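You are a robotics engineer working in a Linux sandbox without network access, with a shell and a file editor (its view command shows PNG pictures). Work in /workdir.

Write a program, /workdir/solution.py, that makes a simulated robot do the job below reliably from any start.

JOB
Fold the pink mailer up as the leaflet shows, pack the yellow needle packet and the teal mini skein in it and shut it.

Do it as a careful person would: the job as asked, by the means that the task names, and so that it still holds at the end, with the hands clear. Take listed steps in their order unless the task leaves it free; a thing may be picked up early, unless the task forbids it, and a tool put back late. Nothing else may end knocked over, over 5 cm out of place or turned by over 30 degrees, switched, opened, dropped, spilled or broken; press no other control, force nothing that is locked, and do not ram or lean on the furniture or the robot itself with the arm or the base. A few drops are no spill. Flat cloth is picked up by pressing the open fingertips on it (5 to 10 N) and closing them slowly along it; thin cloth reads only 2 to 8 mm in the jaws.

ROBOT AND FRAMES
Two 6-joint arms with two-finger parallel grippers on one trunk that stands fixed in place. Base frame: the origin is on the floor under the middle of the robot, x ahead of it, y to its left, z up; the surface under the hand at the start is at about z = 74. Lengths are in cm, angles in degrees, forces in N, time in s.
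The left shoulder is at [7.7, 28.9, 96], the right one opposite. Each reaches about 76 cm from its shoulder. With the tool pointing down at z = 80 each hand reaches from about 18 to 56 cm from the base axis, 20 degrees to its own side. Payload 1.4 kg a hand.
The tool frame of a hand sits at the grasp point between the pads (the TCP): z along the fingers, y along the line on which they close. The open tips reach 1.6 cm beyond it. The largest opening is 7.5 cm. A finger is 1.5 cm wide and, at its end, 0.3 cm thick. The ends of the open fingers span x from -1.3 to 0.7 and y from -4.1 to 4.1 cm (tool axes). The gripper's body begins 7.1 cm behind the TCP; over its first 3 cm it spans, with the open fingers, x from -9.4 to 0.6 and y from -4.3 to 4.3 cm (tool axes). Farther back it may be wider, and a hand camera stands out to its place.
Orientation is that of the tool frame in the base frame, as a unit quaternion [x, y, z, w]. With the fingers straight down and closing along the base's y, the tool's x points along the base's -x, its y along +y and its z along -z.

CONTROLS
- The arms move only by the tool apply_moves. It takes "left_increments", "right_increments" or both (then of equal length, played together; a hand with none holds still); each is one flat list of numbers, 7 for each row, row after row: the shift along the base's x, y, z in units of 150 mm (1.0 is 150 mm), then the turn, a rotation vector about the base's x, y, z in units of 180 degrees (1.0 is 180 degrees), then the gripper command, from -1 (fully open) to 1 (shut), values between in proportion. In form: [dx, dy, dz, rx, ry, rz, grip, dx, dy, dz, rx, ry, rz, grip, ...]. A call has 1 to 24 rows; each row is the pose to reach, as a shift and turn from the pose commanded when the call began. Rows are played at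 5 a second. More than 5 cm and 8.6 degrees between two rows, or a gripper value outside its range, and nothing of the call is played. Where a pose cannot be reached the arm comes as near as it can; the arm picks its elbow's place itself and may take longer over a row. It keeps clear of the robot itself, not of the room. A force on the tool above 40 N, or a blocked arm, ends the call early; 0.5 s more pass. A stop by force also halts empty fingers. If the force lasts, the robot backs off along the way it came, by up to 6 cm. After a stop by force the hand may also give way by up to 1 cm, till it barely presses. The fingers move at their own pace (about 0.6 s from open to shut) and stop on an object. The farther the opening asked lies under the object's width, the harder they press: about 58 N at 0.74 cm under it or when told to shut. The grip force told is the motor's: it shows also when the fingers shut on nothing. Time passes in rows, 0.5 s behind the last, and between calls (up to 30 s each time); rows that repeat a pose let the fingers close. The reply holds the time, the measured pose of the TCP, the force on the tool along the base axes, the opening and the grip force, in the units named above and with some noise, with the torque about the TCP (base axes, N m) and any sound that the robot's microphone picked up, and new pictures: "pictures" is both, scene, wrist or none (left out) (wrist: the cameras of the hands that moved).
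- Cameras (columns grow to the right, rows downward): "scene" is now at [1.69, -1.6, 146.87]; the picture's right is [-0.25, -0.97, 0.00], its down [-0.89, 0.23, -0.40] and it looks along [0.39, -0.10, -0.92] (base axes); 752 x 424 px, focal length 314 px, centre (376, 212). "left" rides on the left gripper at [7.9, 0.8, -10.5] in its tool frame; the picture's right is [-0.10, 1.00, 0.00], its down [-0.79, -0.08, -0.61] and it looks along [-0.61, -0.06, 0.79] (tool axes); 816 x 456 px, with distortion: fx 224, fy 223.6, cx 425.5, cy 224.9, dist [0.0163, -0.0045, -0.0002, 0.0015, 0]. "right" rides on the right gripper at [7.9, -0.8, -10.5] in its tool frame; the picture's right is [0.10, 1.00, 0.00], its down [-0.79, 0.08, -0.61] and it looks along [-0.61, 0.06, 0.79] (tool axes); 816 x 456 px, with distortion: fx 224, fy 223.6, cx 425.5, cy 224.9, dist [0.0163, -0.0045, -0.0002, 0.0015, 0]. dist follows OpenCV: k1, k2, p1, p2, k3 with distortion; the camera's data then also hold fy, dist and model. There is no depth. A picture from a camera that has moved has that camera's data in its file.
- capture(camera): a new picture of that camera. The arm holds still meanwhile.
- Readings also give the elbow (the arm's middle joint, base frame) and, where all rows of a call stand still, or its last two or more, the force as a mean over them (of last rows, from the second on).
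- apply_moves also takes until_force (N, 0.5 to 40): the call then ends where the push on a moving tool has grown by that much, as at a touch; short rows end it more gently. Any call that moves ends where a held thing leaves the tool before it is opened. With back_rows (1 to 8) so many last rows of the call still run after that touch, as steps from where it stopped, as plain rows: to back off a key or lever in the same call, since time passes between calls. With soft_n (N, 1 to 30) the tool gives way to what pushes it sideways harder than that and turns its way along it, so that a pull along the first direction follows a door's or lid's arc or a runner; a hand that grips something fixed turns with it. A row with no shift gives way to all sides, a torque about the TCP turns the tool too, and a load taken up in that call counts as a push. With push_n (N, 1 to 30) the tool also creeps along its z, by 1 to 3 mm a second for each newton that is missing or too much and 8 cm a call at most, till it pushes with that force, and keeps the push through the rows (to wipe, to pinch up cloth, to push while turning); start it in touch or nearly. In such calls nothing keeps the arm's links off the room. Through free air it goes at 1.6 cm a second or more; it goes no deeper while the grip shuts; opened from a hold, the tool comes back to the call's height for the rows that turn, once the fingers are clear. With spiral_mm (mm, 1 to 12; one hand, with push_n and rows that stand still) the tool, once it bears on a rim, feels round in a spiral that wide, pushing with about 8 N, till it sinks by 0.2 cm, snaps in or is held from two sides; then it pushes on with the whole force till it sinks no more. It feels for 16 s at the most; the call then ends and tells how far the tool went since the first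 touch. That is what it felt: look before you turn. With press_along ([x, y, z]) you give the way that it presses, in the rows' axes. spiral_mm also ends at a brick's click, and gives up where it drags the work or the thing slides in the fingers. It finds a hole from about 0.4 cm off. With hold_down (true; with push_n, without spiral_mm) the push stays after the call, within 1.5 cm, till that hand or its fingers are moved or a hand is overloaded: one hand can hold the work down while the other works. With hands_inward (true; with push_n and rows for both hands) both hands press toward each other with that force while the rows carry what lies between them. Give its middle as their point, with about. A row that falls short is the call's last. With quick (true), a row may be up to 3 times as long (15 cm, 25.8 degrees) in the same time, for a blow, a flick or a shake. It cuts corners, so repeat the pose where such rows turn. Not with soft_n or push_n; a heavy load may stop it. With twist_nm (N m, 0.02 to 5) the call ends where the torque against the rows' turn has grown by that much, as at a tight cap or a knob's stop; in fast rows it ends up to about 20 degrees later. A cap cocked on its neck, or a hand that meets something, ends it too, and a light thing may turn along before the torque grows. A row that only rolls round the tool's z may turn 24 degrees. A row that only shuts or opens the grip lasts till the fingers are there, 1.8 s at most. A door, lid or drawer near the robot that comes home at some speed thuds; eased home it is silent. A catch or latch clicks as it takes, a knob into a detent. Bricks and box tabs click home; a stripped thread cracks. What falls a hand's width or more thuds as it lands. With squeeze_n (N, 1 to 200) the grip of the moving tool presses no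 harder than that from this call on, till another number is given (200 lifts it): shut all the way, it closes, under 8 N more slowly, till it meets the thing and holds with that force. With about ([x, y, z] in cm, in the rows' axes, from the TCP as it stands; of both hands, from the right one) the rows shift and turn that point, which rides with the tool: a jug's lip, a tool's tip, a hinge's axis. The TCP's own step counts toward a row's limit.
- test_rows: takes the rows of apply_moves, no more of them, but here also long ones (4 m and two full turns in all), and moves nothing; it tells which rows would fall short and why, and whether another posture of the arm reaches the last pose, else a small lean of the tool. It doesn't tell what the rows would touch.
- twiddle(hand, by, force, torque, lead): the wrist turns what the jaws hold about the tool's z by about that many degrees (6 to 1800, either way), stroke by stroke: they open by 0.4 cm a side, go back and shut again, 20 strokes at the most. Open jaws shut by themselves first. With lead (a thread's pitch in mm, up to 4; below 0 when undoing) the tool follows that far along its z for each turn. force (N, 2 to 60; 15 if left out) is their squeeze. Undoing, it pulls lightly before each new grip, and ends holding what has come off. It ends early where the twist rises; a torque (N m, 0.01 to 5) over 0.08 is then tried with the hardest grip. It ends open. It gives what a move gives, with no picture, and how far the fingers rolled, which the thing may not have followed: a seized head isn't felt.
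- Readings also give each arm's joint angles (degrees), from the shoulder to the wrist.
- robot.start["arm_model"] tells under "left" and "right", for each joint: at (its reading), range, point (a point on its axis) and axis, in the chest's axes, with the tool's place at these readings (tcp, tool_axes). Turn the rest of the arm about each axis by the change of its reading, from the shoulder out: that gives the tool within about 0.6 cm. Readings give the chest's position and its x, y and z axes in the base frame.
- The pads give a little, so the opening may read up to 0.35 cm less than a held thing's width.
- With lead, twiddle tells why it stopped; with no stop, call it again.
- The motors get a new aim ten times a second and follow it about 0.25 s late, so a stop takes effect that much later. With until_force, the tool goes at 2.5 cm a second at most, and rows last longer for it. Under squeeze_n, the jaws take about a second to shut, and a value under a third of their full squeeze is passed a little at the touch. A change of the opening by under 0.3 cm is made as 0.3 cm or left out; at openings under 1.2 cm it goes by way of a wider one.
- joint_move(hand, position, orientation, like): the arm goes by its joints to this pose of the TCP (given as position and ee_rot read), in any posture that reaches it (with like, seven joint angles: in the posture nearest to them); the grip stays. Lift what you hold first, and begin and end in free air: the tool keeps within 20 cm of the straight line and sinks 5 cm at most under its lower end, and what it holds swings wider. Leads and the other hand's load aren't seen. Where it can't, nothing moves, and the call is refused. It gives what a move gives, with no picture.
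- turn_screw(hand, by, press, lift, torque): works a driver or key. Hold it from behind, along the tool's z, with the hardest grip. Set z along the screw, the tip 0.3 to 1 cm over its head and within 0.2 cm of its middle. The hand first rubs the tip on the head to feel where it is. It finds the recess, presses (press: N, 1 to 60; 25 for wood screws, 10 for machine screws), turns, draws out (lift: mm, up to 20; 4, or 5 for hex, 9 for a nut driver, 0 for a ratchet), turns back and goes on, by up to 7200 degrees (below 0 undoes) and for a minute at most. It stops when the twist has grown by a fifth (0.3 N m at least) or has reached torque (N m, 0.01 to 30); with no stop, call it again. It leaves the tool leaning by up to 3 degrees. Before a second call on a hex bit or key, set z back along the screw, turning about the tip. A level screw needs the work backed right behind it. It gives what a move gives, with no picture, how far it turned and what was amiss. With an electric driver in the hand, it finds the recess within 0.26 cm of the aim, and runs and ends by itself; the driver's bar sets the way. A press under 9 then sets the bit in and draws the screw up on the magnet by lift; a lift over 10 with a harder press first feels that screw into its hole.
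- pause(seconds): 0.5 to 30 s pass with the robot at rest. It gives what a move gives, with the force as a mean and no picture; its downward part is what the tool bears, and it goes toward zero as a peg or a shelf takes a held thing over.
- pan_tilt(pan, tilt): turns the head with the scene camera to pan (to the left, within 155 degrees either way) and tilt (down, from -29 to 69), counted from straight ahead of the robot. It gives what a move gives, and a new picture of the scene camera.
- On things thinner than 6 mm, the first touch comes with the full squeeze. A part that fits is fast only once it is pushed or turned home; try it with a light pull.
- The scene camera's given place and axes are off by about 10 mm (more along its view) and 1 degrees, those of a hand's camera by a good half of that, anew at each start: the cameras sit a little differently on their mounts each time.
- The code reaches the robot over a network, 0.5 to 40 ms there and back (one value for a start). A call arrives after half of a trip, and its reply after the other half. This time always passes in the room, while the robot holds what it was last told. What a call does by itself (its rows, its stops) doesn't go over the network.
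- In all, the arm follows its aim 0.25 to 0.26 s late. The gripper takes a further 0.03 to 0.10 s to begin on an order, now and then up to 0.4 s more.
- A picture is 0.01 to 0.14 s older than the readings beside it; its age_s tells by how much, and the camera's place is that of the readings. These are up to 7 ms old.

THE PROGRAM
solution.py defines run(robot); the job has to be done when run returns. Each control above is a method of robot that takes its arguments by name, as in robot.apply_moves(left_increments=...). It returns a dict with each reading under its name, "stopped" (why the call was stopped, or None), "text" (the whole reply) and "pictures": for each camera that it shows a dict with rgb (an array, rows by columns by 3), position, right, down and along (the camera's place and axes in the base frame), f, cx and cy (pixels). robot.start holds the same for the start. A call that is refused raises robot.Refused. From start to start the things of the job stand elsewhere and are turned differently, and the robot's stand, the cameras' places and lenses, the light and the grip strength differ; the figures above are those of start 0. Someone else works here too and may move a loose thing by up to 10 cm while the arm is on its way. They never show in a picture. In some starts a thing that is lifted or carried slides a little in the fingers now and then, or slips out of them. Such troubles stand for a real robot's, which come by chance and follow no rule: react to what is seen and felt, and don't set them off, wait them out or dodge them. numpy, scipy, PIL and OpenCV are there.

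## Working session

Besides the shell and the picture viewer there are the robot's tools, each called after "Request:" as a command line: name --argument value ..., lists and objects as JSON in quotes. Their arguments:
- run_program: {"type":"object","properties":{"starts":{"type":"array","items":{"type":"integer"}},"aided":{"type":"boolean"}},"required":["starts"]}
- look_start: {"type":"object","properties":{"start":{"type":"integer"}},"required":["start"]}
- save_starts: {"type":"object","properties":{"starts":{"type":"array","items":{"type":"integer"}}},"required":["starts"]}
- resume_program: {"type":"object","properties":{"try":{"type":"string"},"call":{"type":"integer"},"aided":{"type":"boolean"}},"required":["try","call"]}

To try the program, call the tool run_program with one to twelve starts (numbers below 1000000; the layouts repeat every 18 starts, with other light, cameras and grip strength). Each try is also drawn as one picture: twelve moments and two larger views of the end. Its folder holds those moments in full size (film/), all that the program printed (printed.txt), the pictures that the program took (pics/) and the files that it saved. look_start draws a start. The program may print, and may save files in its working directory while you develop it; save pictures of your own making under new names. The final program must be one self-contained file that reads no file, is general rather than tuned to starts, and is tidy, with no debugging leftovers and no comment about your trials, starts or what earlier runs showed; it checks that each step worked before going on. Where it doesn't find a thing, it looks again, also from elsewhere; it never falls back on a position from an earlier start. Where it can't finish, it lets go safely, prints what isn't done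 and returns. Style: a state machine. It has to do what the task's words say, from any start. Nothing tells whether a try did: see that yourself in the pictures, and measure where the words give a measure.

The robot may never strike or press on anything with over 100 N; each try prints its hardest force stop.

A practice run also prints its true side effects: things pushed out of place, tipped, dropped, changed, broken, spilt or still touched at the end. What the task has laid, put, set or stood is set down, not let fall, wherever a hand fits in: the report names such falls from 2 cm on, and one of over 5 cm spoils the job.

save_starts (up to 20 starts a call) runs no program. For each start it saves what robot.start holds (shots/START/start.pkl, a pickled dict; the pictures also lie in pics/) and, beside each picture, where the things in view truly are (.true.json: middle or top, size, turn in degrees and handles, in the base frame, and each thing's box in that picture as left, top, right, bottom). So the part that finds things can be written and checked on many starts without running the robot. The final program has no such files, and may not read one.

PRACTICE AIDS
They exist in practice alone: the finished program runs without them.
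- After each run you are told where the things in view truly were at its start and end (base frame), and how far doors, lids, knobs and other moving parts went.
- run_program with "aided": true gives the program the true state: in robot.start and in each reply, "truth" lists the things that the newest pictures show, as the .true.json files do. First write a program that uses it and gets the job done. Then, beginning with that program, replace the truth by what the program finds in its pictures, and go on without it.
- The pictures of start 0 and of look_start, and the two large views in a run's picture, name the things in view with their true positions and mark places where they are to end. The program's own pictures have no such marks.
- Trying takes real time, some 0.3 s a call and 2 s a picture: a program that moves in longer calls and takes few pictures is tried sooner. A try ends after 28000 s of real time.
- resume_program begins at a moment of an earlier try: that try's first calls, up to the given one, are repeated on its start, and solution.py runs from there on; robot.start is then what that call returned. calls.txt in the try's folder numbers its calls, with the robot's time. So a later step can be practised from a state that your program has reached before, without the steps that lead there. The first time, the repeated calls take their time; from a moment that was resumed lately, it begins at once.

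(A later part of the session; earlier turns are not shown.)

```bash
cd /workdir && ls
```

```text
__pycache__
crop.py
dev.py
dev2.py
e5.py
fit1.pkl
lib1.py
lib2.py
lib3.py
mk.py
mont.py
old
pics
runs
shots
solution.py
start0
t1.py
t2.py
t3.py
t4.py
t5.py
tab.py
v
x.sh
```

```bash
cd /workdir && cat lib1.py && cat lib2.py
```

```text
import cv2
import numpy as np
from scipy.spatial.transform import Rotation as Rot

# ---------------------------------------------------------------- geometry

TABLE = 74.0
SIGN = {'left': 1, 'right': -1}
OTHER = {'left': 'right', 'right': 'left'}
DOWN = np.diag([-1., 1., -1.])
JOINT_LOW = np.array([-148., -88., 2., -88., 2., -118.])
JOINT_HIGH = np.array([173., 118., 175., 88., 178., 118.])


def turn(axis, degrees):
    """Rotation matrix about x (0), y (1) or z (2)."""
    c, s = np.cos(np.radians(degrees)), np.sin(np.radians(degrees))
    return np.array([[[1, 0, 0], [0, c, -s], [0, s, c]],
                     [[c, 0, s], [0, 1, 0], [-s, 0, c]],
                     [[c, -s, 0], [s, c, 0], [0, 0, 1]]][axis], float)


def spin(vector):
    """Rotation matrix of a rotation vector in degrees."""
    return cv2.Rodrigues(np.radians(np.asarray(vector, float)))[0]


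def between(first, second):
    """Rotation vector, in degrees, that takes one orientation to another."""
    return np.degrees(Rot.from_matrix(second @ first.T).as_rotvec())


def unit(vector):
    vector = np.asarray(vector, float)
    return vector / (np.linalg.norm(vector, axis=-1, keepdims=True) + 1e-12)


def wrap(degrees):
    return (degrees + 180.) % 360. - 180.


def chain(side, q):
    """TCP position and orientation, and each joint's point and axis."""
    s = SIGN[side]
    links = [(2, 0, 0), (0, 0, 26.4), (24.5, 0, 6), (0, 0, -7.4), (0, 0, 0), (-4.4, 0, -16.63)]
    joints = [(2, -s, 0), (1, 1, 0), (1, 1, 90), (1, 1, 90), (0, s, 90), (2, s, 0)]
    p, R, points, axes = np.array([6., 30. * s, 96.]), np.eye(3), [], []
    for angle, link, (axis, sense, zero) in zip(q, links, joints):
        points.append(p)
        axes.append(sense * R[:, axis])
        R = R @ turn(axis, sense * (angle - zero))
        p = p + R @ link
    return p, R @ DOWN, np.array(points), np.array(axes)


def forward(side, q):
    return chain(side, q)[:2]


def inverse(side, p, R):
    """Joint angles for a TCP pose, elbow up; None if it is too far away."""
    s = SIGN[side]
    wrist = p - 4.4 * R[:, 0] - 16.63 * R[:, 2] - [6, 30 * s, 96]
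    azimuth = np.degrees(np.arctan2(wrist[1], wrist[0]))
    local = turn(2, -azimuth) @ R
    z = local[:, 2]
    sway = np.degrees(np.arcsin(np.clip(z[1], -1, 1)))
    pitch = np.arctan2(z[0], z[2]) % (2 * np.pi)
    out = np.hypot(wrist[0], wrist[1]) - 2 - 7.4 * np.sin(pitch)
    up = wrist[2] - 7.4 * np.cos(pitch)
    upper, fore = 26.4, np.hypot(24.5, 6)
    cosine = (out ** 2 + up ** 2 - upper ** 2 - fore ** 2) / (2 * upper * fore)
    if abs(cosine) > 1:
        return None
    bend = np.arccos(cosine)
    shoulder = np.degrees(np.arctan2(out, up) - np.arctan2(fore * np.sin(bend), upper + fore * cosine))
    elbow = np.degrees(bend + np.arctan2(6, 24.5))
    rest = (turn(1, np.degrees(pitch) - 180) @ turn(0, sway)).T @ local @ DOWN
    roll = np.degrees(np.arctan2(rest[1, 0], rest[0, 0]))
    return np.array([-s * azimuth, shoulder, elbow, np.degrees(pitch) - shoulder - elbow, 90 + s * sway, s * roll])


def joint_margin(q):
    return -99. if q is None else float(np.min(np.r_[q - JOINT_LOW, JOINT_HIGH - q]))


# ---------------------------------------------------------------- the mailer
# Mailer frame: u to the right, v toward the lid, z up from the table, origin under the middle of the base.

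CARD = 0.29


def mirrored(outline):
    return [(-u, v) for u, v in outline[::-1]]


def cut_blank():
    """Panels as name: (parent, point on the crease, direction away from the crease, outline)."""
    panels = {}
    for name, parent, crease, away, half in (
            ('base', None, 0, 1, [(9.33, -5.9), (9.33, 5.9)]),
            ('front', 'base', -5.9, -1, [(.45, -11.15), (.95, -11.6), (1.1, -12.16), (9, -12.16), (9, -5.9)]),
            ('back', 'base', 5.9, 1, [(9, 5.9), (9, 12.21)]),
            ('lid', 'back', 12.21, 1, [(8.2, 12.21), (8.2, 23.64)]),
            ('flap', 'lid', 23.64, 1, [(7.9, 23.64), (7.65, 27.8), (7.1, 28.85), (6.1, 29.3)])):
        panels[name] = (parent, (0, crease), (0, away), half + mirrored(half))
    ear = [(9, 6.2), (14.15, 6.2), (14.55, 6.6), (14.55, 10.4), (12, 11.8), (9, 11.95)]
    wing = [(8.2, 12.4), (10, 13), (11.5, 14.05), (12.7, 15.5), (13.68, 17.35), (13.68, 20.9), (8.2, 23.05)]
    for side, s in (('right', 1), ('left', -1)):
        for name, parent, crease, outline in (
                ('front ear', 'front', 9, [(u, -v) for u, v in ear[::-1]]),
                ('back ear', 'back', 9, ear),
                ('outer', 'base', 9.33, [(9.33, -6), (15.63, -6), (15.63, 6), (9.33, 6)]),
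                ('top', side + ' outer', 15.63, [(15.63, -5.6), (16.33, -5.6), (16.33, 5.6), (15.63, 5.6)]),
                ('inner', side + ' top', 16.33, [(16.33, -5.6), (22.4, -5.3), (22.4, 5.3), (16.33, 5.6)]),
                ('wing', 'lid', 8.2, wing)):
            panels[side + ' ' + name] = (parent, (s * crease, 0), (s, 0), outline if s > 0 else mirrored(outline))
    return panels


PANELS = cut_blank()
PANEL = {name: i for i, name in enumerate(PANELS)}


def fold(angles):
    """Each panel's rotation and shift from the flat blank's coordinates to the mailer frame."""
    turns, shifts = [np.eye(3)], [np.array([0, 0, CARD / 2])]
    for angle, (parent, crease, (x, y), _) in zip(np.radians(angles[1:]), list(PANELS.values())[1:]):
        c, s = np.cos(angle), np.sin(angle)
        R = np.array([[c * x * x + y * y, 0, -s * x], [0, c * y * y + x * x, -s * y], [s * x, s * y, c]])
        point, k = np.array([*crease, 0.]), PANEL[parent]
        turns.append(turns[k] @ R)
        shifts.append(shifts[k] + turns[k] @ (point - R @ point))
    return np.array(turns), np.array(shifts)


def sample_outlines(spacing=0.6):
    rows = []
    for i, (_, _, _, outline) in enumerate(PANELS.values()):
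        corners = np.array(outline, float)
        for a, b in zip(corners, np.roll(corners, -1, 0)):
            count, along = max(1, int(np.linalg.norm(b - a) / spacing)), unit(b - a)
            rows += [(i, *(a + (b - a) * (j + .5) / count), 0, along[1], -along[0], 0) for j in range(count)]
    rows = np.array(rows)
    return rows[:, 0].astype(int), rows[:, 1:4], rows[:, 4:7]


def raster_panels():
    masks = np.zeros((len(PANELS), 500, 500), np.uint8)
    for mask, (_, _, _, outline) in zip(masks, PANELS.values()):
        cv2.fillPoly(mask, [np.round((np.array(outline) + [25, 15]) * 160).astype(np.int32)], 1, shift=4)
    return masks > 0


RIM_PANEL, RIM_POINT, RIM_NORMAL = sample_outlines()
PANEL_MASKS = raster_panels()


def cast(eye, points, turns, shifts):
    """Where the ray from the eye through each point meets each panel (1: at the point, inf: nowhere)."""
    start = np.einsum('pij,pi->pj', turns, eye - shifts)
    ray = (points - eye) @ turns
    t = -start[:, None, 2] / np.where(abs(ray[..., 2]) < 1e-9, 1e-9, ray[..., 2])
    cell = np.clip(np.round((start[:, None, :2] + t[..., None] * ray[..., :2] + [25, 15]) * 10), 0, 499).astype(int)
    inside = PANEL_MASKS[np.arange(len(turns))[:, None], cell[..., 1], cell[..., 0]]
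    return np.where(inside & (t > 0), t, np.inf)


def rim_points(eye, angles, which=slice(None)):
    """Outline points on the faces toward the eye and in mid-card, their outward normals, the faces' normals."""
    turns, shifts = fold(angles)
    R = turns[RIM_PANEL[which]]
    middle = np.einsum('nij,nj->ni', R, RIM_POINT[which]) + shifts[RIM_PANEL[which]]
    face = R[:, :, 2] * np.sign(np.sum((eye - middle) * R[:, :, 2], 1))[:, None]
    return middle + face * CARD / 2, middle, np.einsum('nij,nj->ni', R, RIM_NORMAL[which]), face

from lib1 import *

# ---------------------------------------------------------------- seeing

CAMERA_AT = {side: np.array([7.9, 0.8 * s, -10.45]) for side, s in SIGN.items()}
FINGER_ENDS = np.array([[0.55, 3.93, 1.6], [0.55, -3.93, 1.6]])


def pick(image, pixels):
    pixels = np.atleast_2d(pixels).astype('f4')
    flat = pixels.reshape(len(pixels), -1, 2)
    values = cv2.remap(image, flat[..., 0], flat[..., 1], cv2.INTER_LINEAR, borderMode=cv2.BORDER_REPLICATE)
    return values.reshape(pixels.shape[:-1] + image.shape[2:])


def read_pose(reading, side):
    return np.array(reading[side + '_position'], float), Rot.from_quat(reading[side + '_ee_rot']).as_matrix()


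class View:
    """One picture, with its lens and the readings that go with it."""

    def __init__(self, camera, picture, reading):
        self.camera, self.rgb = camera, np.asarray(picture['rgb'])
        self.position = np.array(picture['position'], float)
        self.axes = Rot.from_matrix(np.c_[picture['right'], picture['down'], picture['along']]).as_matrix()
        self.focal = np.array([picture['f'], picture.get('fy', picture['f'])], float)
        self.centre = np.array([picture['cx'], picture['cy']], float)
        self.dist = np.array(picture.get('dist', np.zeros(5)), float)
        self.joints = {side: inverse(side, *read_pose(reading, side)) for side in SIGN}
        self.widths = {side: reading[side + '_grip_width'] for side in SIGN}
        if camera in SIGN:
            self.mount = read_pose(reading, camera)[1].T @ self.axes
        self.smooth = cv2.GaussianBlur(self.rgb.astype('f4'), (0, 0), 0.7)
        red, green, blue = cv2.split(self.smooth)
        self.pink = red - 1.05 * blue - np.maximum(green - blue, 0)

    def project(self, points, eye, axes):
        local = (points - eye) @ axes
        depth = np.maximum(local[..., 2], 1e-3)
        x, y = np.clip(local[..., 0] / depth, -2.6, 2.6), np.clip(local[..., 1] / depth, -2.6, 2.6)
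        k1, k2, p1, p2, k3 = self.dist
        r = x * x + y * y
        gain = 1 + r * (k1 + r * (k2 + r * k3))
        bent = [x * gain + 2 * p1 * x * y + p2 * (r + 2 * x * x), y * gain + p1 * (r + 2 * y * y) + 2 * p2 * x * y]
        return np.stack(bent, -1) * self.focal + self.centre

    def sees(self, points, eye, axes, border=4):
        local, pixels = (points - eye) @ axes, self.project(points, eye, axes)
        size = np.array(self.rgb.shape[1::-1])
        ahead = (local[..., 2] > 2) & (np.linalg.norm(local[..., :2], axis=-1) < 2.4 * local[..., 2])
        return ahead & np.all((pixels > border) & (pixels < size - 1 - border), -1)


def match_outline(view, eye, axes, angles, reach):
    """Pairs the mailer's outline with the nearest edges of pink: rim indices, pixels, normals, number sought."""
    points, middle, outward, face = rim_points(eye, angles)
    free = np.isinf(cast(eye, middle + .45 * outward, *fold(angles))).all(0)
    i = np.flatnonzero(free & view.sees(points, eye, axes))
    if not len(i):
        return i, np.zeros((0, 2)), np.zeros((0, 2)), 0
    pixels = view.project(points[i], eye, axes)
    along = view.project(points[i] + .05 * np.cross(face[i], outward[i]), eye, axes) - pixels
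    normal = unit(np.c_[along[:, 1], -along[:, 0]])
    normal *= np.sign(np.sum(normal * (view.project(points[i] + .05 * outward[i], eye, axes) - pixels), 1))[:, None]
    steps = np.arange(-reach - 3, reach + 3.1, .5)
    line = pixels[:, None] + steps[None, :, None] * normal[:, None]
    pink, colour = pick(view.pink, line), pick(view.smooth, line)[:, :-12]
    drop, inside, outside, steps = pink[:, 4:-8] - pink[:, 8:-4], pink[:, :-12], pink[:, 12:], steps[6:-6]
    edge = (inside > .18 * colour[..., 0]) & (outside < .5 * inside) & (inside > 12)
    score = np.where(edge, drop / np.maximum(inside, 10), 0) * np.exp(-.5 * (steps / reach) ** 2)
    row, k = np.arange(len(i)), np.clip(score.argmax(1), 1, len(steps) - 2)
    for _ in range(3):
        k = np.clip(k + (drop[row, k + 1] > drop[row, k]) - 1 * (drop[row, k - 1] > drop[row, k]), 1, len(steps) - 2)
    a, b, c = drop[row, k - 1], drop[row, k], drop[row, k + 1]
    offset = steps[k] + .5 * np.clip((a - c) / (2 * np.minimum(a - 2 * b + c, -1e-3)), -1, 1)
    found = pixels + offset[:, None] * normal
    beyond = 4 + .5 * view.focal[0] / ((points[i] - eye) @ axes)[:, 2]
    lit = pick(view.smooth, found + beyond[:, None] * normal)[:, 2] > .85 * colour[row, k, 2]
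    keep = (score.max(1) > .25) & lit
    return i[keep], found[keep], normal[keep], len(i)


def find_finger_ends(views):
    """Pixels of the two open fingers' ends: they stay dark while the background changes between views."""
    view = views[0]
    bright = np.sort([v.rgb.mean(2) for v in views], 0)[round(.8 * (len(views) - 1))].astype('f4')
    ends = []
    for guess in view.project(FINGER_ENDS, CAMERA_AT[view.camera], view.mount):
        x, y = guess.astype(int) - 30
        patch = cv2.resize(bright[y:y + 80, x:x + 60], None, fx=4, fy=4, interpolation=cv2.INTER_CUBIC)
        level = cv2.threshold(np.clip(patch, 0, 255).astype('u1'), 0, 1, cv2.THRESH_OTSU)[0]
        for _ in range(2):
            labels = cv2.connectedComponents((patch < level).astype('u1'))[1]
            rows, columns = np.nonzero(labels == np.bincount(labels[-1][labels[-1] > 0], minlength=2).argmax())
            top = rows.min()
            middle = columns[rows < top + 10].mean()
            above = patch[max(top - 24, 0):max(top - 12, 1), max(int(middle) - 10, 0):int(middle) + 10]
            level = (np.median(patch[rows, columns][rows < top + 60]) + np.median(above)) / 2
        ends.append([x + (middle + .5) / 4 - .5, y + top / 4 - .5])
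    return np.array(ends)


class Belief:
    """Kalman estimate of the arms' joint offsets, the cameras' mounts, and the mailer's pose and fold angles."""

    OFFSETS = {'left': slice(0, 6), 'right': slice(6, 12)}
    MOUNT = {'left': slice(12, 18), 'right': slice(18, 24), 'scene': slice(24, 30)}
    SHIFT = {'left': slice(30, 33), 'right': slice(33, 36)}
    POSE, ANGLES = slice(36, 42), slice(42, 42 + len(PANELS))
    BACKLASH = np.array([.1, .12, .1, .15, .2, .3])

    def __init__(self):
        self.x = np.zeros(self.ANGLES.stop)
        self.x[self.POSE] = [40, 0, TABLE, 0, 0, -90]
        spread = ([1.2, 1, 1, 3, 3, 3] * 2 + [.5] * 12 + [1, 1, 1.5, 1, 1, 1]
                  + [.5] * 6 + [20, 20, .05, .05, .05, 90] + [.02] * len(PANELS))
        link = np.eye(len(self.x))
        for side, s in SIGN.items():
            p, _, points, axes = chain(side, inverse(side, np.array([35, 10 * s, 85.]), DOWN))
            link[self.SHIFT[side], self.OFFSETS[side]] = -np.radians(np.cross(axes, p - points)).T
        self.cov = link @ np.diag(np.square(spread)) @ link.T

    def reset(self, k, value, spread):
        self.x[k], self.cov[k, :], self.cov[:, k] = value, 0, 0
        self.cov[k, k] = spread ** 2

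    def expect(self, panel, angle, spread):
        self.reset(self.ANGLES.start + PANEL[panel], angle, spread)

    def place(self, x, y, yaw, spread, spread_yaw):
        for k, value, s in ((0, x, spread), (1, y, spread), (5, yaw, spread_yaw)):
            self.reset(self.POSE.start + k, value, s)

    def loosen(self, spread, spread_yaw):
        for k, s in ((0, spread), (1, spread), (5, spread_yaw)):
            self.cov[self.POSE.start + k, self.POSE.start + k] += s ** 2

    def angle(self, panel):
        return self.x[self.ANGLES][PANEL[panel]]

    def spread(self, panel):
        return np.sqrt(np.diag(self.cov)[self.ANGLES][PANEL[panel]])

    def frame(self, x=None):
        pose = (self.x if x is None else x)[self.POSE]
        return pose[:3].copy(), spin([pose[3], pose[4], 0]) @ turn(2, pose[5])

    def camera(self, view, x=None, lash=np.zeros(6)):
        """The camera's true place and axes in the base frame."""
        x = self.x if x is None else x
        mount = x[self.MOUNT[view.camera]]
        if view.camera == 'scene':
            return view.position + view.axes @ (mount[:3] + .1 * lash[:3]), view.axes @ spin(mount[3:] + .1 * lash[3:])
        p, R = forward(view.camera, view.joints[view.camera] + x[self.OFFSETS[view.camera]] + lash)
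        p = p + x[self.SHIFT[view.camera]]
        return p + R @ (CAMERA_AT[view.camera] + mount[:3]), R @ spin(mount[3:]) @ view.mount

    def eye(self, view, x=None, lash=np.zeros(6)):
        """The camera's place and axes in the mailer frame."""
        (origin, frame), (p, R) = self.frame(x), self.camera(view, x, lash)
        return frame.T @ (p - origin), frame.T @ R

    def learn_finger_ends(self, views):
        view, seen = views[0], find_finger_ends(views).ravel()
        k = self.MOUNT[view.camera]

        def predict(mount):
            return view.project(FINGER_ENDS, CAMERA_AT[view.camera] + mount[:3], spin(mount[3:]) @ view.mount).ravel()

        x = self.x.copy()
        for _ in range(3):
            slope = np.zeros((4, len(x)))
            slope[:, k] = np.array([(predict(x[k] + 1e-3 * e) - predict(x[k])) / 1e-3 for e in np.eye(6)]).T
            gain = self.cov @ slope.T @ np.linalg.inv(slope @ self.cov @ slope.T + .6 ** 2 * np.eye(4))
            x = self.x + gain @ (seen - predict(x[k]) + slope @ (x - self.x))
        self.x, self.cov = x, self.cov - gain @ slope @ self.cov

    def linearise(self, view, x, lash, i, found, normal):
        """Distances of the matched edges from the predicted outline, and their slopes over state and backlash."""
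        eye, axes = self.eye(view, x, lash)
        angles = x[self.ANGLES]
        points = rim_points(eye, angles, i)[0]

        def miss(points, eye, axes):
            return np.sum((view.project(points, eye, axes) - found) * normal, 1)

        error, full = miss(points, eye, axes), np.r_[x, lash]
        slope = np.zeros((len(i), len(full)))
        used = np.r_[self.MOUNT[view.camera], self.POSE, len(x):len(full)]
        if view.camera in SIGN:
            used = np.r_[used, self.OFFSETS[view.camera], self.SHIFT[view.camera]]
        for k, step in zip(used, 1e-3 * np.eye(len(full))[used]):
            moved = full + step
            slope[:, k] = (miss(points, *self.eye(view, moved[:-6], moved[-6:])) - error) / 1e-3
        for k in np.flatnonzero(np.diag(self.cov)[self.ANGLES] > .01):
            bent = rim_points(eye, angles + 1e-2 * np.eye(len(angles))[k], i)[0]
            slope[:, self.ANGLES.start + k] = np.clip((miss(bent, eye, axes) - error) / 1e-2, -20, 20)
        return error, slope

    def fit(self, views, reaches, start=None):
        """Fits the outline in the views: state, covariance, and the number of edge points that agree."""
        n = len(self.x)
        prior = np.diag(np.r_[np.zeros(n), np.tile(self.BACKLASH ** -2, len(views))])
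        prior[:n, :n] = np.linalg.inv(self.cov)
        mean = np.r_[self.x, np.zeros(6 * len(views))]
        state = mean.copy()
        if start is not None:
            state[:n] = start
        for reach in reaches:
            slots = [np.r_[:n, n + 6 * j:n + 6 * j + 6] for j in range(len(views))]
            matches = [match_outline(view, *self.eye(view, state[:n], state[slot[n:]]), state[self.ANGLES], reach)
                       for view, slot in zip(views, slots)]
            scale = max(.6, reach / 4)
            for _ in range(2):
                info, pull, agree = prior.copy(), prior @ (state - mean), 0
                for view, slot, match in zip(views, slots, matches):
                    if len(match[0]):
                        error, slope = self.linearise(view, state[:n], state[slot[n:]], *match[:3])
                        weight = (1 + (error / scale) ** 2) ** -2 / (2 * scale) ** 2
                        info[np.ix_(slot, slot)] += slope.T @ (slope * weight[:, None])
                        pull[slot] += slope.T @ (weight * error)
                        agree += int(np.sum(abs(error) < 1.2))
                state = state - np.linalg.solve(info, pull)
        return state[:n], np.linalg.inv(info)[:n, :n], agree

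    def update(self, views, reaches=(8, 5, 3, 3)):
        self.x, self.cov, agree = self.fit(views, reaches)
        return agree
```

```bash
cd /workdir && cat lib3.py && cat dev.py dev2.py e5.py mk.py x.sh
```

```text
from lib2 import *

# ---------------------------------------------------------------- moving

TIP = np.array([0.1, 0., 1.6])
FRICTION = np.array([.08, .3, .3, 1.05, .85, 1.3])
STIFFNESS = np.array([80., 80., 80., 10., 10., 10.])


class Pose:
    """A true pose of the TCP in the base frame, the opening, and the force that the tips shall exert."""

    def __init__(self, p, R, width=None, force=None):
        self.p, self.R, self.width = np.array(p, float), R, width
        self.force = np.zeros(3) if force is None else np.array(force, float)

    def toward(self, other, part):
        return Pose(self.p + part * (other.p - self.p), spin(part * between(self.R, other.R)) @ self.R,
                    self.width + part * (other.width - self.width), self.force + part * (other.force - self.force))

    def moved(self, shift=(0, 0, 0), width=None, force=None):
        return Pose(self.p + shift, self.R, width, force)


class Arm:
    """What one arm was last told, and how its joints' friction is being made up for."""

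    def __init__(self, side, reading):
        self.sent = read_pose(reading, side)
        self.joints = inverse(side, *self.sent)
        self.lead, self.trim = np.zeros(6), np.zeros(6)
        self.aim = Pose(*self.sent, reading[side + '_grip_width'])


class Rig:
    """The robot, driven in true poses: readings and commands pass through the belief's calibration."""

    def __init__(self, robot):
        self.robot, self.reading, self.belief = robot, robot.start, Belief()
        self.arms = {side: Arm(side, robot.start) for side in SIGN}

    def call(self, control, **arguments):
        reply = getattr(self.robot, control)(**arguments)
        if 'left_position' in reply:
            self.reading = reply
        return reply

    def view(self, camera):
        reply = self.call('capture', camera=camera)
        return View(camera, reply['pictures'][camera], self.reading)

    def joints_read(self, side):
        q = inverse(side, *read_pose(self.reading, side))
        return np.delete(self.reading[side + '_joint angles'], 2) if q is None else q

    def joints_for(self, side, pose):
        q = inverse(side, pose.p - self.belief.x[Belief.SHIFT[side]], pose.R)
        return None if q is None else q - self.belief.x[Belief.OFFSETS[side]]

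    def pose_at(self, side, q):
        p, R = forward(side, q + self.belief.x[Belief.OFFSETS[side]])
        return Pose(p + self.belief.x[Belief.SHIFT[side]], R)

    def pose(self, side):
        return self.pose_at(side, self.joints_read(side))

    def command(self, side, pose):
        """The pose to send so that the arm gets to this true pose in spite of friction, and exerts its force."""
        arm, q = self.arms[side], self.joints_for(side, pose)
        if q is None:
            raise Trouble(f'the {side} arm cannot reach {np.round(pose.p)}')
        arm.lead = np.clip(arm.lead + 8 * (q - arm.joints), -FRICTION, FRICTION)
        arm.joints, arm.aim = q, pose
        p, R, points, axes = chain(side, q)
        torque = np.cross(axes, p + R @ TIP - points) @ pose.force / 100
        q = q + arm.lead + arm.trim + np.degrees(torque / STIFFNESS)
        return forward(side, np.clip(q, JOINT_LOW + .5, JOINT_HIGH - .5))

    def move(self, step=3., **paths):
        """Plays the hands' lists of poses together, at so many cm a row."""
        paths = {side: path if isinstance(path, list) else [path] for side, path in paths.items()}
        rows = []
        for k in range(max(map(len, paths.values()))):
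            legs, count = {}, 1
            for side, path in paths.items():
                start, goal = self.arms[side].aim, path[min(k, len(path) - 1)]
                goal = Pose(goal.p, goal.R, start.width if goal.width is None else goal.width, goal.force)
                legs[side] = start, goal
                count = max(count, np.linalg.norm(goal.p - start.p) / step, np.linalg.norm(goal.force - start.force) / 3,
                            np.linalg.norm(between(start.R, goal.R)) / min(7., 6. * step),
                            abs(goal.width - start.width) / (2 * step))
            count = int(np.ceil(count - 1e-6))
            for j in range(1, count + 1):
                poses = {side: start.toward(goal, j / count) for side, (start, goal) in legs.items()}
                rows.append({side: Pose(*self.command(side, pose), pose.width) for side, pose in poses.items()})
        return self.play(rows)

    def play(self, rows):
        last = {side: Pose(*self.arms[side].sent, row.width) for side, row in rows[0].items()}
        short = []
        for row in rows:
            count = int(max(max(np.linalg.norm(row[s].p - last[s].p) / 4.8,
                                np.linalg.norm(between(last[s].R, row[s].R)) / 8.4) for s in row)) + 1
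            short += [{s: last[s].toward(row[s], j / count) for s in row} for j in range(1, count + 1)]
            last = row
        for first in range(0, len(short), 24):
            batch, arguments = short[first:first + 24], {}
            for side in last:
                p, R = self.arms[side].sent
                arguments[side + '_increments'] = [
                    float(value) for row in batch for value in
                    (*(row[side].p - p) / 15, *between(R, row[side].R) / 180, np.clip(1 - row[side].width / 3.75, -1, 1))]
                self.arms[side].sent = batch[-1][side].p, batch[-1][side].R
            if self.call('apply_moves', **arguments)['stopped']:
                for side in last:
                    self.forget_command(side)
                return False
        return True

    def forget_command(self, side):
        """Takes up the arm where it stands, after a move that ended early."""
        arm, width = self.arms[side], self.arms[side].aim.width
        arm.sent, arm.joints, arm.aim = read_pose(self.reading, side), self.joints_read(side), self.pose(side)
        arm.lead, arm.aim.width = np.zeros(6), width

    def miss(self, side):
        now, aim = self.pose(side), self.arms[side].aim
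        return now.p + now.R @ TIP - aim.p - aim.R @ TIP

    def settle(self, *sides, within=0.1):
        """Nudges free hands until their tips are where they were sent."""
        for _ in range(4):
            off = [side for side in sides if np.linalg.norm(self.miss(side)) > within]
            if not off:
                return
            for side in off:
                arm = self.arms[side]
                error = arm.joints - self.joints_read(side)
                lead = np.clip(arm.lead + np.where(abs(error) > .15 * FRICTION + .05, 8 * error, 0), -FRICTION, FRICTION)
                arm.trim = np.clip(arm.trim + np.where(abs(lead - arm.lead) < .1 * FRICTION, .7 * error, 0), -1.5, 1.5)
                arm.lead = lead
            self.move(**{side: self.arms[side].aim for side in off})


class Trouble(Exception):
    """A step of the job cannot be done as planned."""

from lib2 import *
import pickle, time, sys
np.set_printoptions(precision=2,suppress=True,linewidth=200)
def draw(B,view,z=1,x=None):
    x=B.x if x is None else x
    eye,axes=B.eye(view,x); ang=x[B.ANGLES]
    im=cv2.resize(view.rgb,None,fx=z,fy=z,interpolation=cv2.INTER_CUBIC); X,X0,n,N=rim_points(eye,ang)
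    v=(cast(eye,X0-.1*n,*fold(ang)).min(0)>.985)&view.sees(X,eye,axes)
    for q in view.project(X[v],eye,axes): cv2.circle(im,tuple(((q+.5)*z-.5).round().astype(int).tolist()),1 if z>1 else 0,(0,255,0),-1)
    for q in match_outline(view,eye,axes,ang,3)[1]: cv2.circle(im,tuple(((q+.5)*z-.5).round().astype(int).tolist()),1,(0,0,255),-1)
    return np.ascontiguousarray(im[...,::-1])
from dev import *
from lib3 import *
class DevRig(Rig):
    def __init__(s,robot):
        super().__init__(robot); s.n=0; s.truth={}; s.note(robot.start); s.logq=[]
    def note(s,r):
        for t in r.get('truth') or []: s.truth[t['name'].replace('pink mailer ','')]=t
    def call(s,control,**a):
        r=super().call(control,**a); s.n+=1; s.note(r)
        if r.get('stopped'): print('   STOP',s.n,r['stopped'][:150])
        for l in r['text'].split('\n'):
            if any(w in l for w in ('sound','click','thud','heard','short','crack')): print('   SAYS',s.n,l[:200])
        if control=='apply_moves':
            for h in SIGN:
                if h+'_increments' in a: s.logq.append((s.n,h,inverse(h,*s.arms[h].sent),s.joints_read(h),s.arms[h].joints,s.arms[h].lead.copy(),np.array(r[h+'_force']),np.array(r[h+'_wrist_torque']),s.arms[h].aim.force))
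        return r
    def angles(s):
        ab=lambda n:''.join(w[0] for w in n.split()).upper() if n!='lid' else 'LID'
        return ' '.join(f"{ab(n)}={t['now']:.0f}" for n,t in sorted(s.truth.items()) if 'now' in t and abs(t['now'])>0.6)
    def at(s,h,u,v,z,R,w=None,tip=TIP,f=(0,0,0)):
        o,F=s.belief.frame(); return Pose(o+F@[u,v,z]-F@R@tip,F@R,w,F@np.array(f,float))
    def tip(s,h,tip=TIP):
        o,F=s.belief.frame(); P=s.pose(h); return F.T@(P.p+P.R@tip-o)
    def lg(s,tag,tl=TIP,tr=TIP):
        F=s.belief.frame()[1]; m=s.truth.get('pink mailer',{})
        print(s.n,tag,'L',s.tip('left',tl),(F.T@s.reading['left_force']).round().astype(int),'R',s.tip('right',tr),(F.T@s.reading['right_force']).round().astype(int),m.get('centre'),m.get('tilt'),s.angles())
    def save(s):
        r=s.robot; s.robot=None; rd=s.reading; s.reading=None
        pickle.dump(dict(x=s.belief.x,cov=s.belief.cov,n=s.n,truth=s.truth,logq=s.logq,arms={h:(a.sent,a.joints,a.lead,a.trim,(a.aim.p,a.aim.R,a.aim.width,a.aim.force)) for h,a in s.arms.items()}),open(f'ck{s.n}.pkl','wb')); s.robot=r; s.reading=rd; print('saved',s.n)
    def load(s,path):
        d=pickle.load(open(path,'rb')); s.belief.x,s.belief.cov,s.n=d['x'],d['cov'],d['n']; s.truth={**d['truth'],**s.truth}
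        for h,t in d['arms'].items():
            a=s.arms[h]; a.sent,a.joints,a.lead,a.trim=t[:4]; a.aim=Pose(*t[4])
def lean(yaw=0,tu=0,tv=0):
    "in the mailer frame: yaw about own axis (0: camera toward the front), then tips lean toward +u, +v"
    return turn(0,tv)@turn(1,-tu)@turn(2,90+yaw)@DOWN
def devcal(g):
    m=g.truth['pink mailer']; B=g.belief; B.place(*m['centre'][:2],m['yaw'],.5,1)
    for h,s in SIGN.items():
        p=[30.,35.*s,100.]; g.call('joint_move',hand=h,position=p,orientation=[0,1,0,0]); a=g.arms[h]; a.sent=(np.array(p),DOWN); a.joints=inverse(h,*a.sent); a.aim=Pose(p,DOWN,7.5)
    V={h:[] for h in SIGN}
    for h,s in SIGN.items():
        for u,v,z,yaw,tu,tv in ((-6,2,14,-20,0,-15),(-2,2,7,-80,15,0),(-4,4,6,-40,35,10),(-4,0,8,10,30,-10),(-2,4,6,0,-10,20)):
            g.move(**{h:g.at(h,s*u,v,z,lean(s*yaw,s*tu,tv),7.5)}); V[h].append(g.view(h))
        g.move(**{h:g.at(h,-20*s,-5,16,lean(-20*s,10*s,10))})
    for h in SIGN: B.learn_finger_ends(V[h])
    import copy; B0=copy.deepcopy(B); order=[V[h][k] for k in range(5) for h in SIGN]
    print([B.update([v],(30,20,12,8,5,3,3)) for v in order]); B.x,B.cov,n=B0.fit(order,(8,5,3,3),B.x); print(n,B.x[:12],B.x[B.POSE])
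def run(robot):
    g=DevRig(robot); devcal(g); g.view('scene'); g.save()
    RL=lean(0,15); RR=lean(0,-15); W=4; T=np.array([0.1,-W/2,1.6]); lg=lambda t:g.lg(t,TIP,T)
    g.move(left=g.at('left',-2,0,4,RL,0),right=g.at('right',23.4,0,4,RR,W,T)); lg('over')
    g.move(step=.7,left=g.at('left',-2,0,.5,RL,0),right=g.at('right',23.4,0,.5,RR,W,T)); lg('near')
    g.settle('left','right'); lg('settled')
    for f in (3,6,9): g.move(step=.5,left=g.at('left',-2,0,.25,RL,0,f=(0,0,-f))); lg('hold')
    g.move(step=.3,right=g.at('right',23.4,0,.05,RR,W,T)); lg('down')
    g.move(step=.3,right=g.at('right',22.4,0,.05,RR,W,T)); lg('edge')
    for f in (2,4): g.move(step=.3,right=g.at('right',22.4,0,.05,RR,W,T,f=(-f,0,0))); lg('push')
    g.view('right');g.view('scene')
    for a,f in ((2,4),(5,3),(10,2),(20,1),(30,0),(45,0)):
        r=13.05-max(a-10,0)/20
        g.move(step=.5,right=g.at('right',9.33+r*np.cos(np.radians(a)),0,.05+r*np.sin(np.radians(a)),RR,W,T,f=(-f,0,0))); lg(f'a{a}')
    g.view('scene')
    for a in (35,25,15,10,5):
        r=11
        g.move(step=.5,right=g.at('right',9.33+r*np.cos(np.radians(a)),0,.05+r*np.sin(np.radians(a)),RR,W,T)); lg(f'a{a}')
    g.save()
import sys,re
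src=''
for f in sys.argv[1:]:
    t=open(f).read()
    t=t.split("if __name__=='__main__'")[0]
    t=re.sub(r'^from (dev\w*|lib\w*) import \*\n','',t,flags=re.M)
    src+=t
open('solution.py','w').write(src)
python3 mk.py lib1.py lib2.py lib3.py dev.py dev2.py "$@" && python3 -m py_compile solution.py
```

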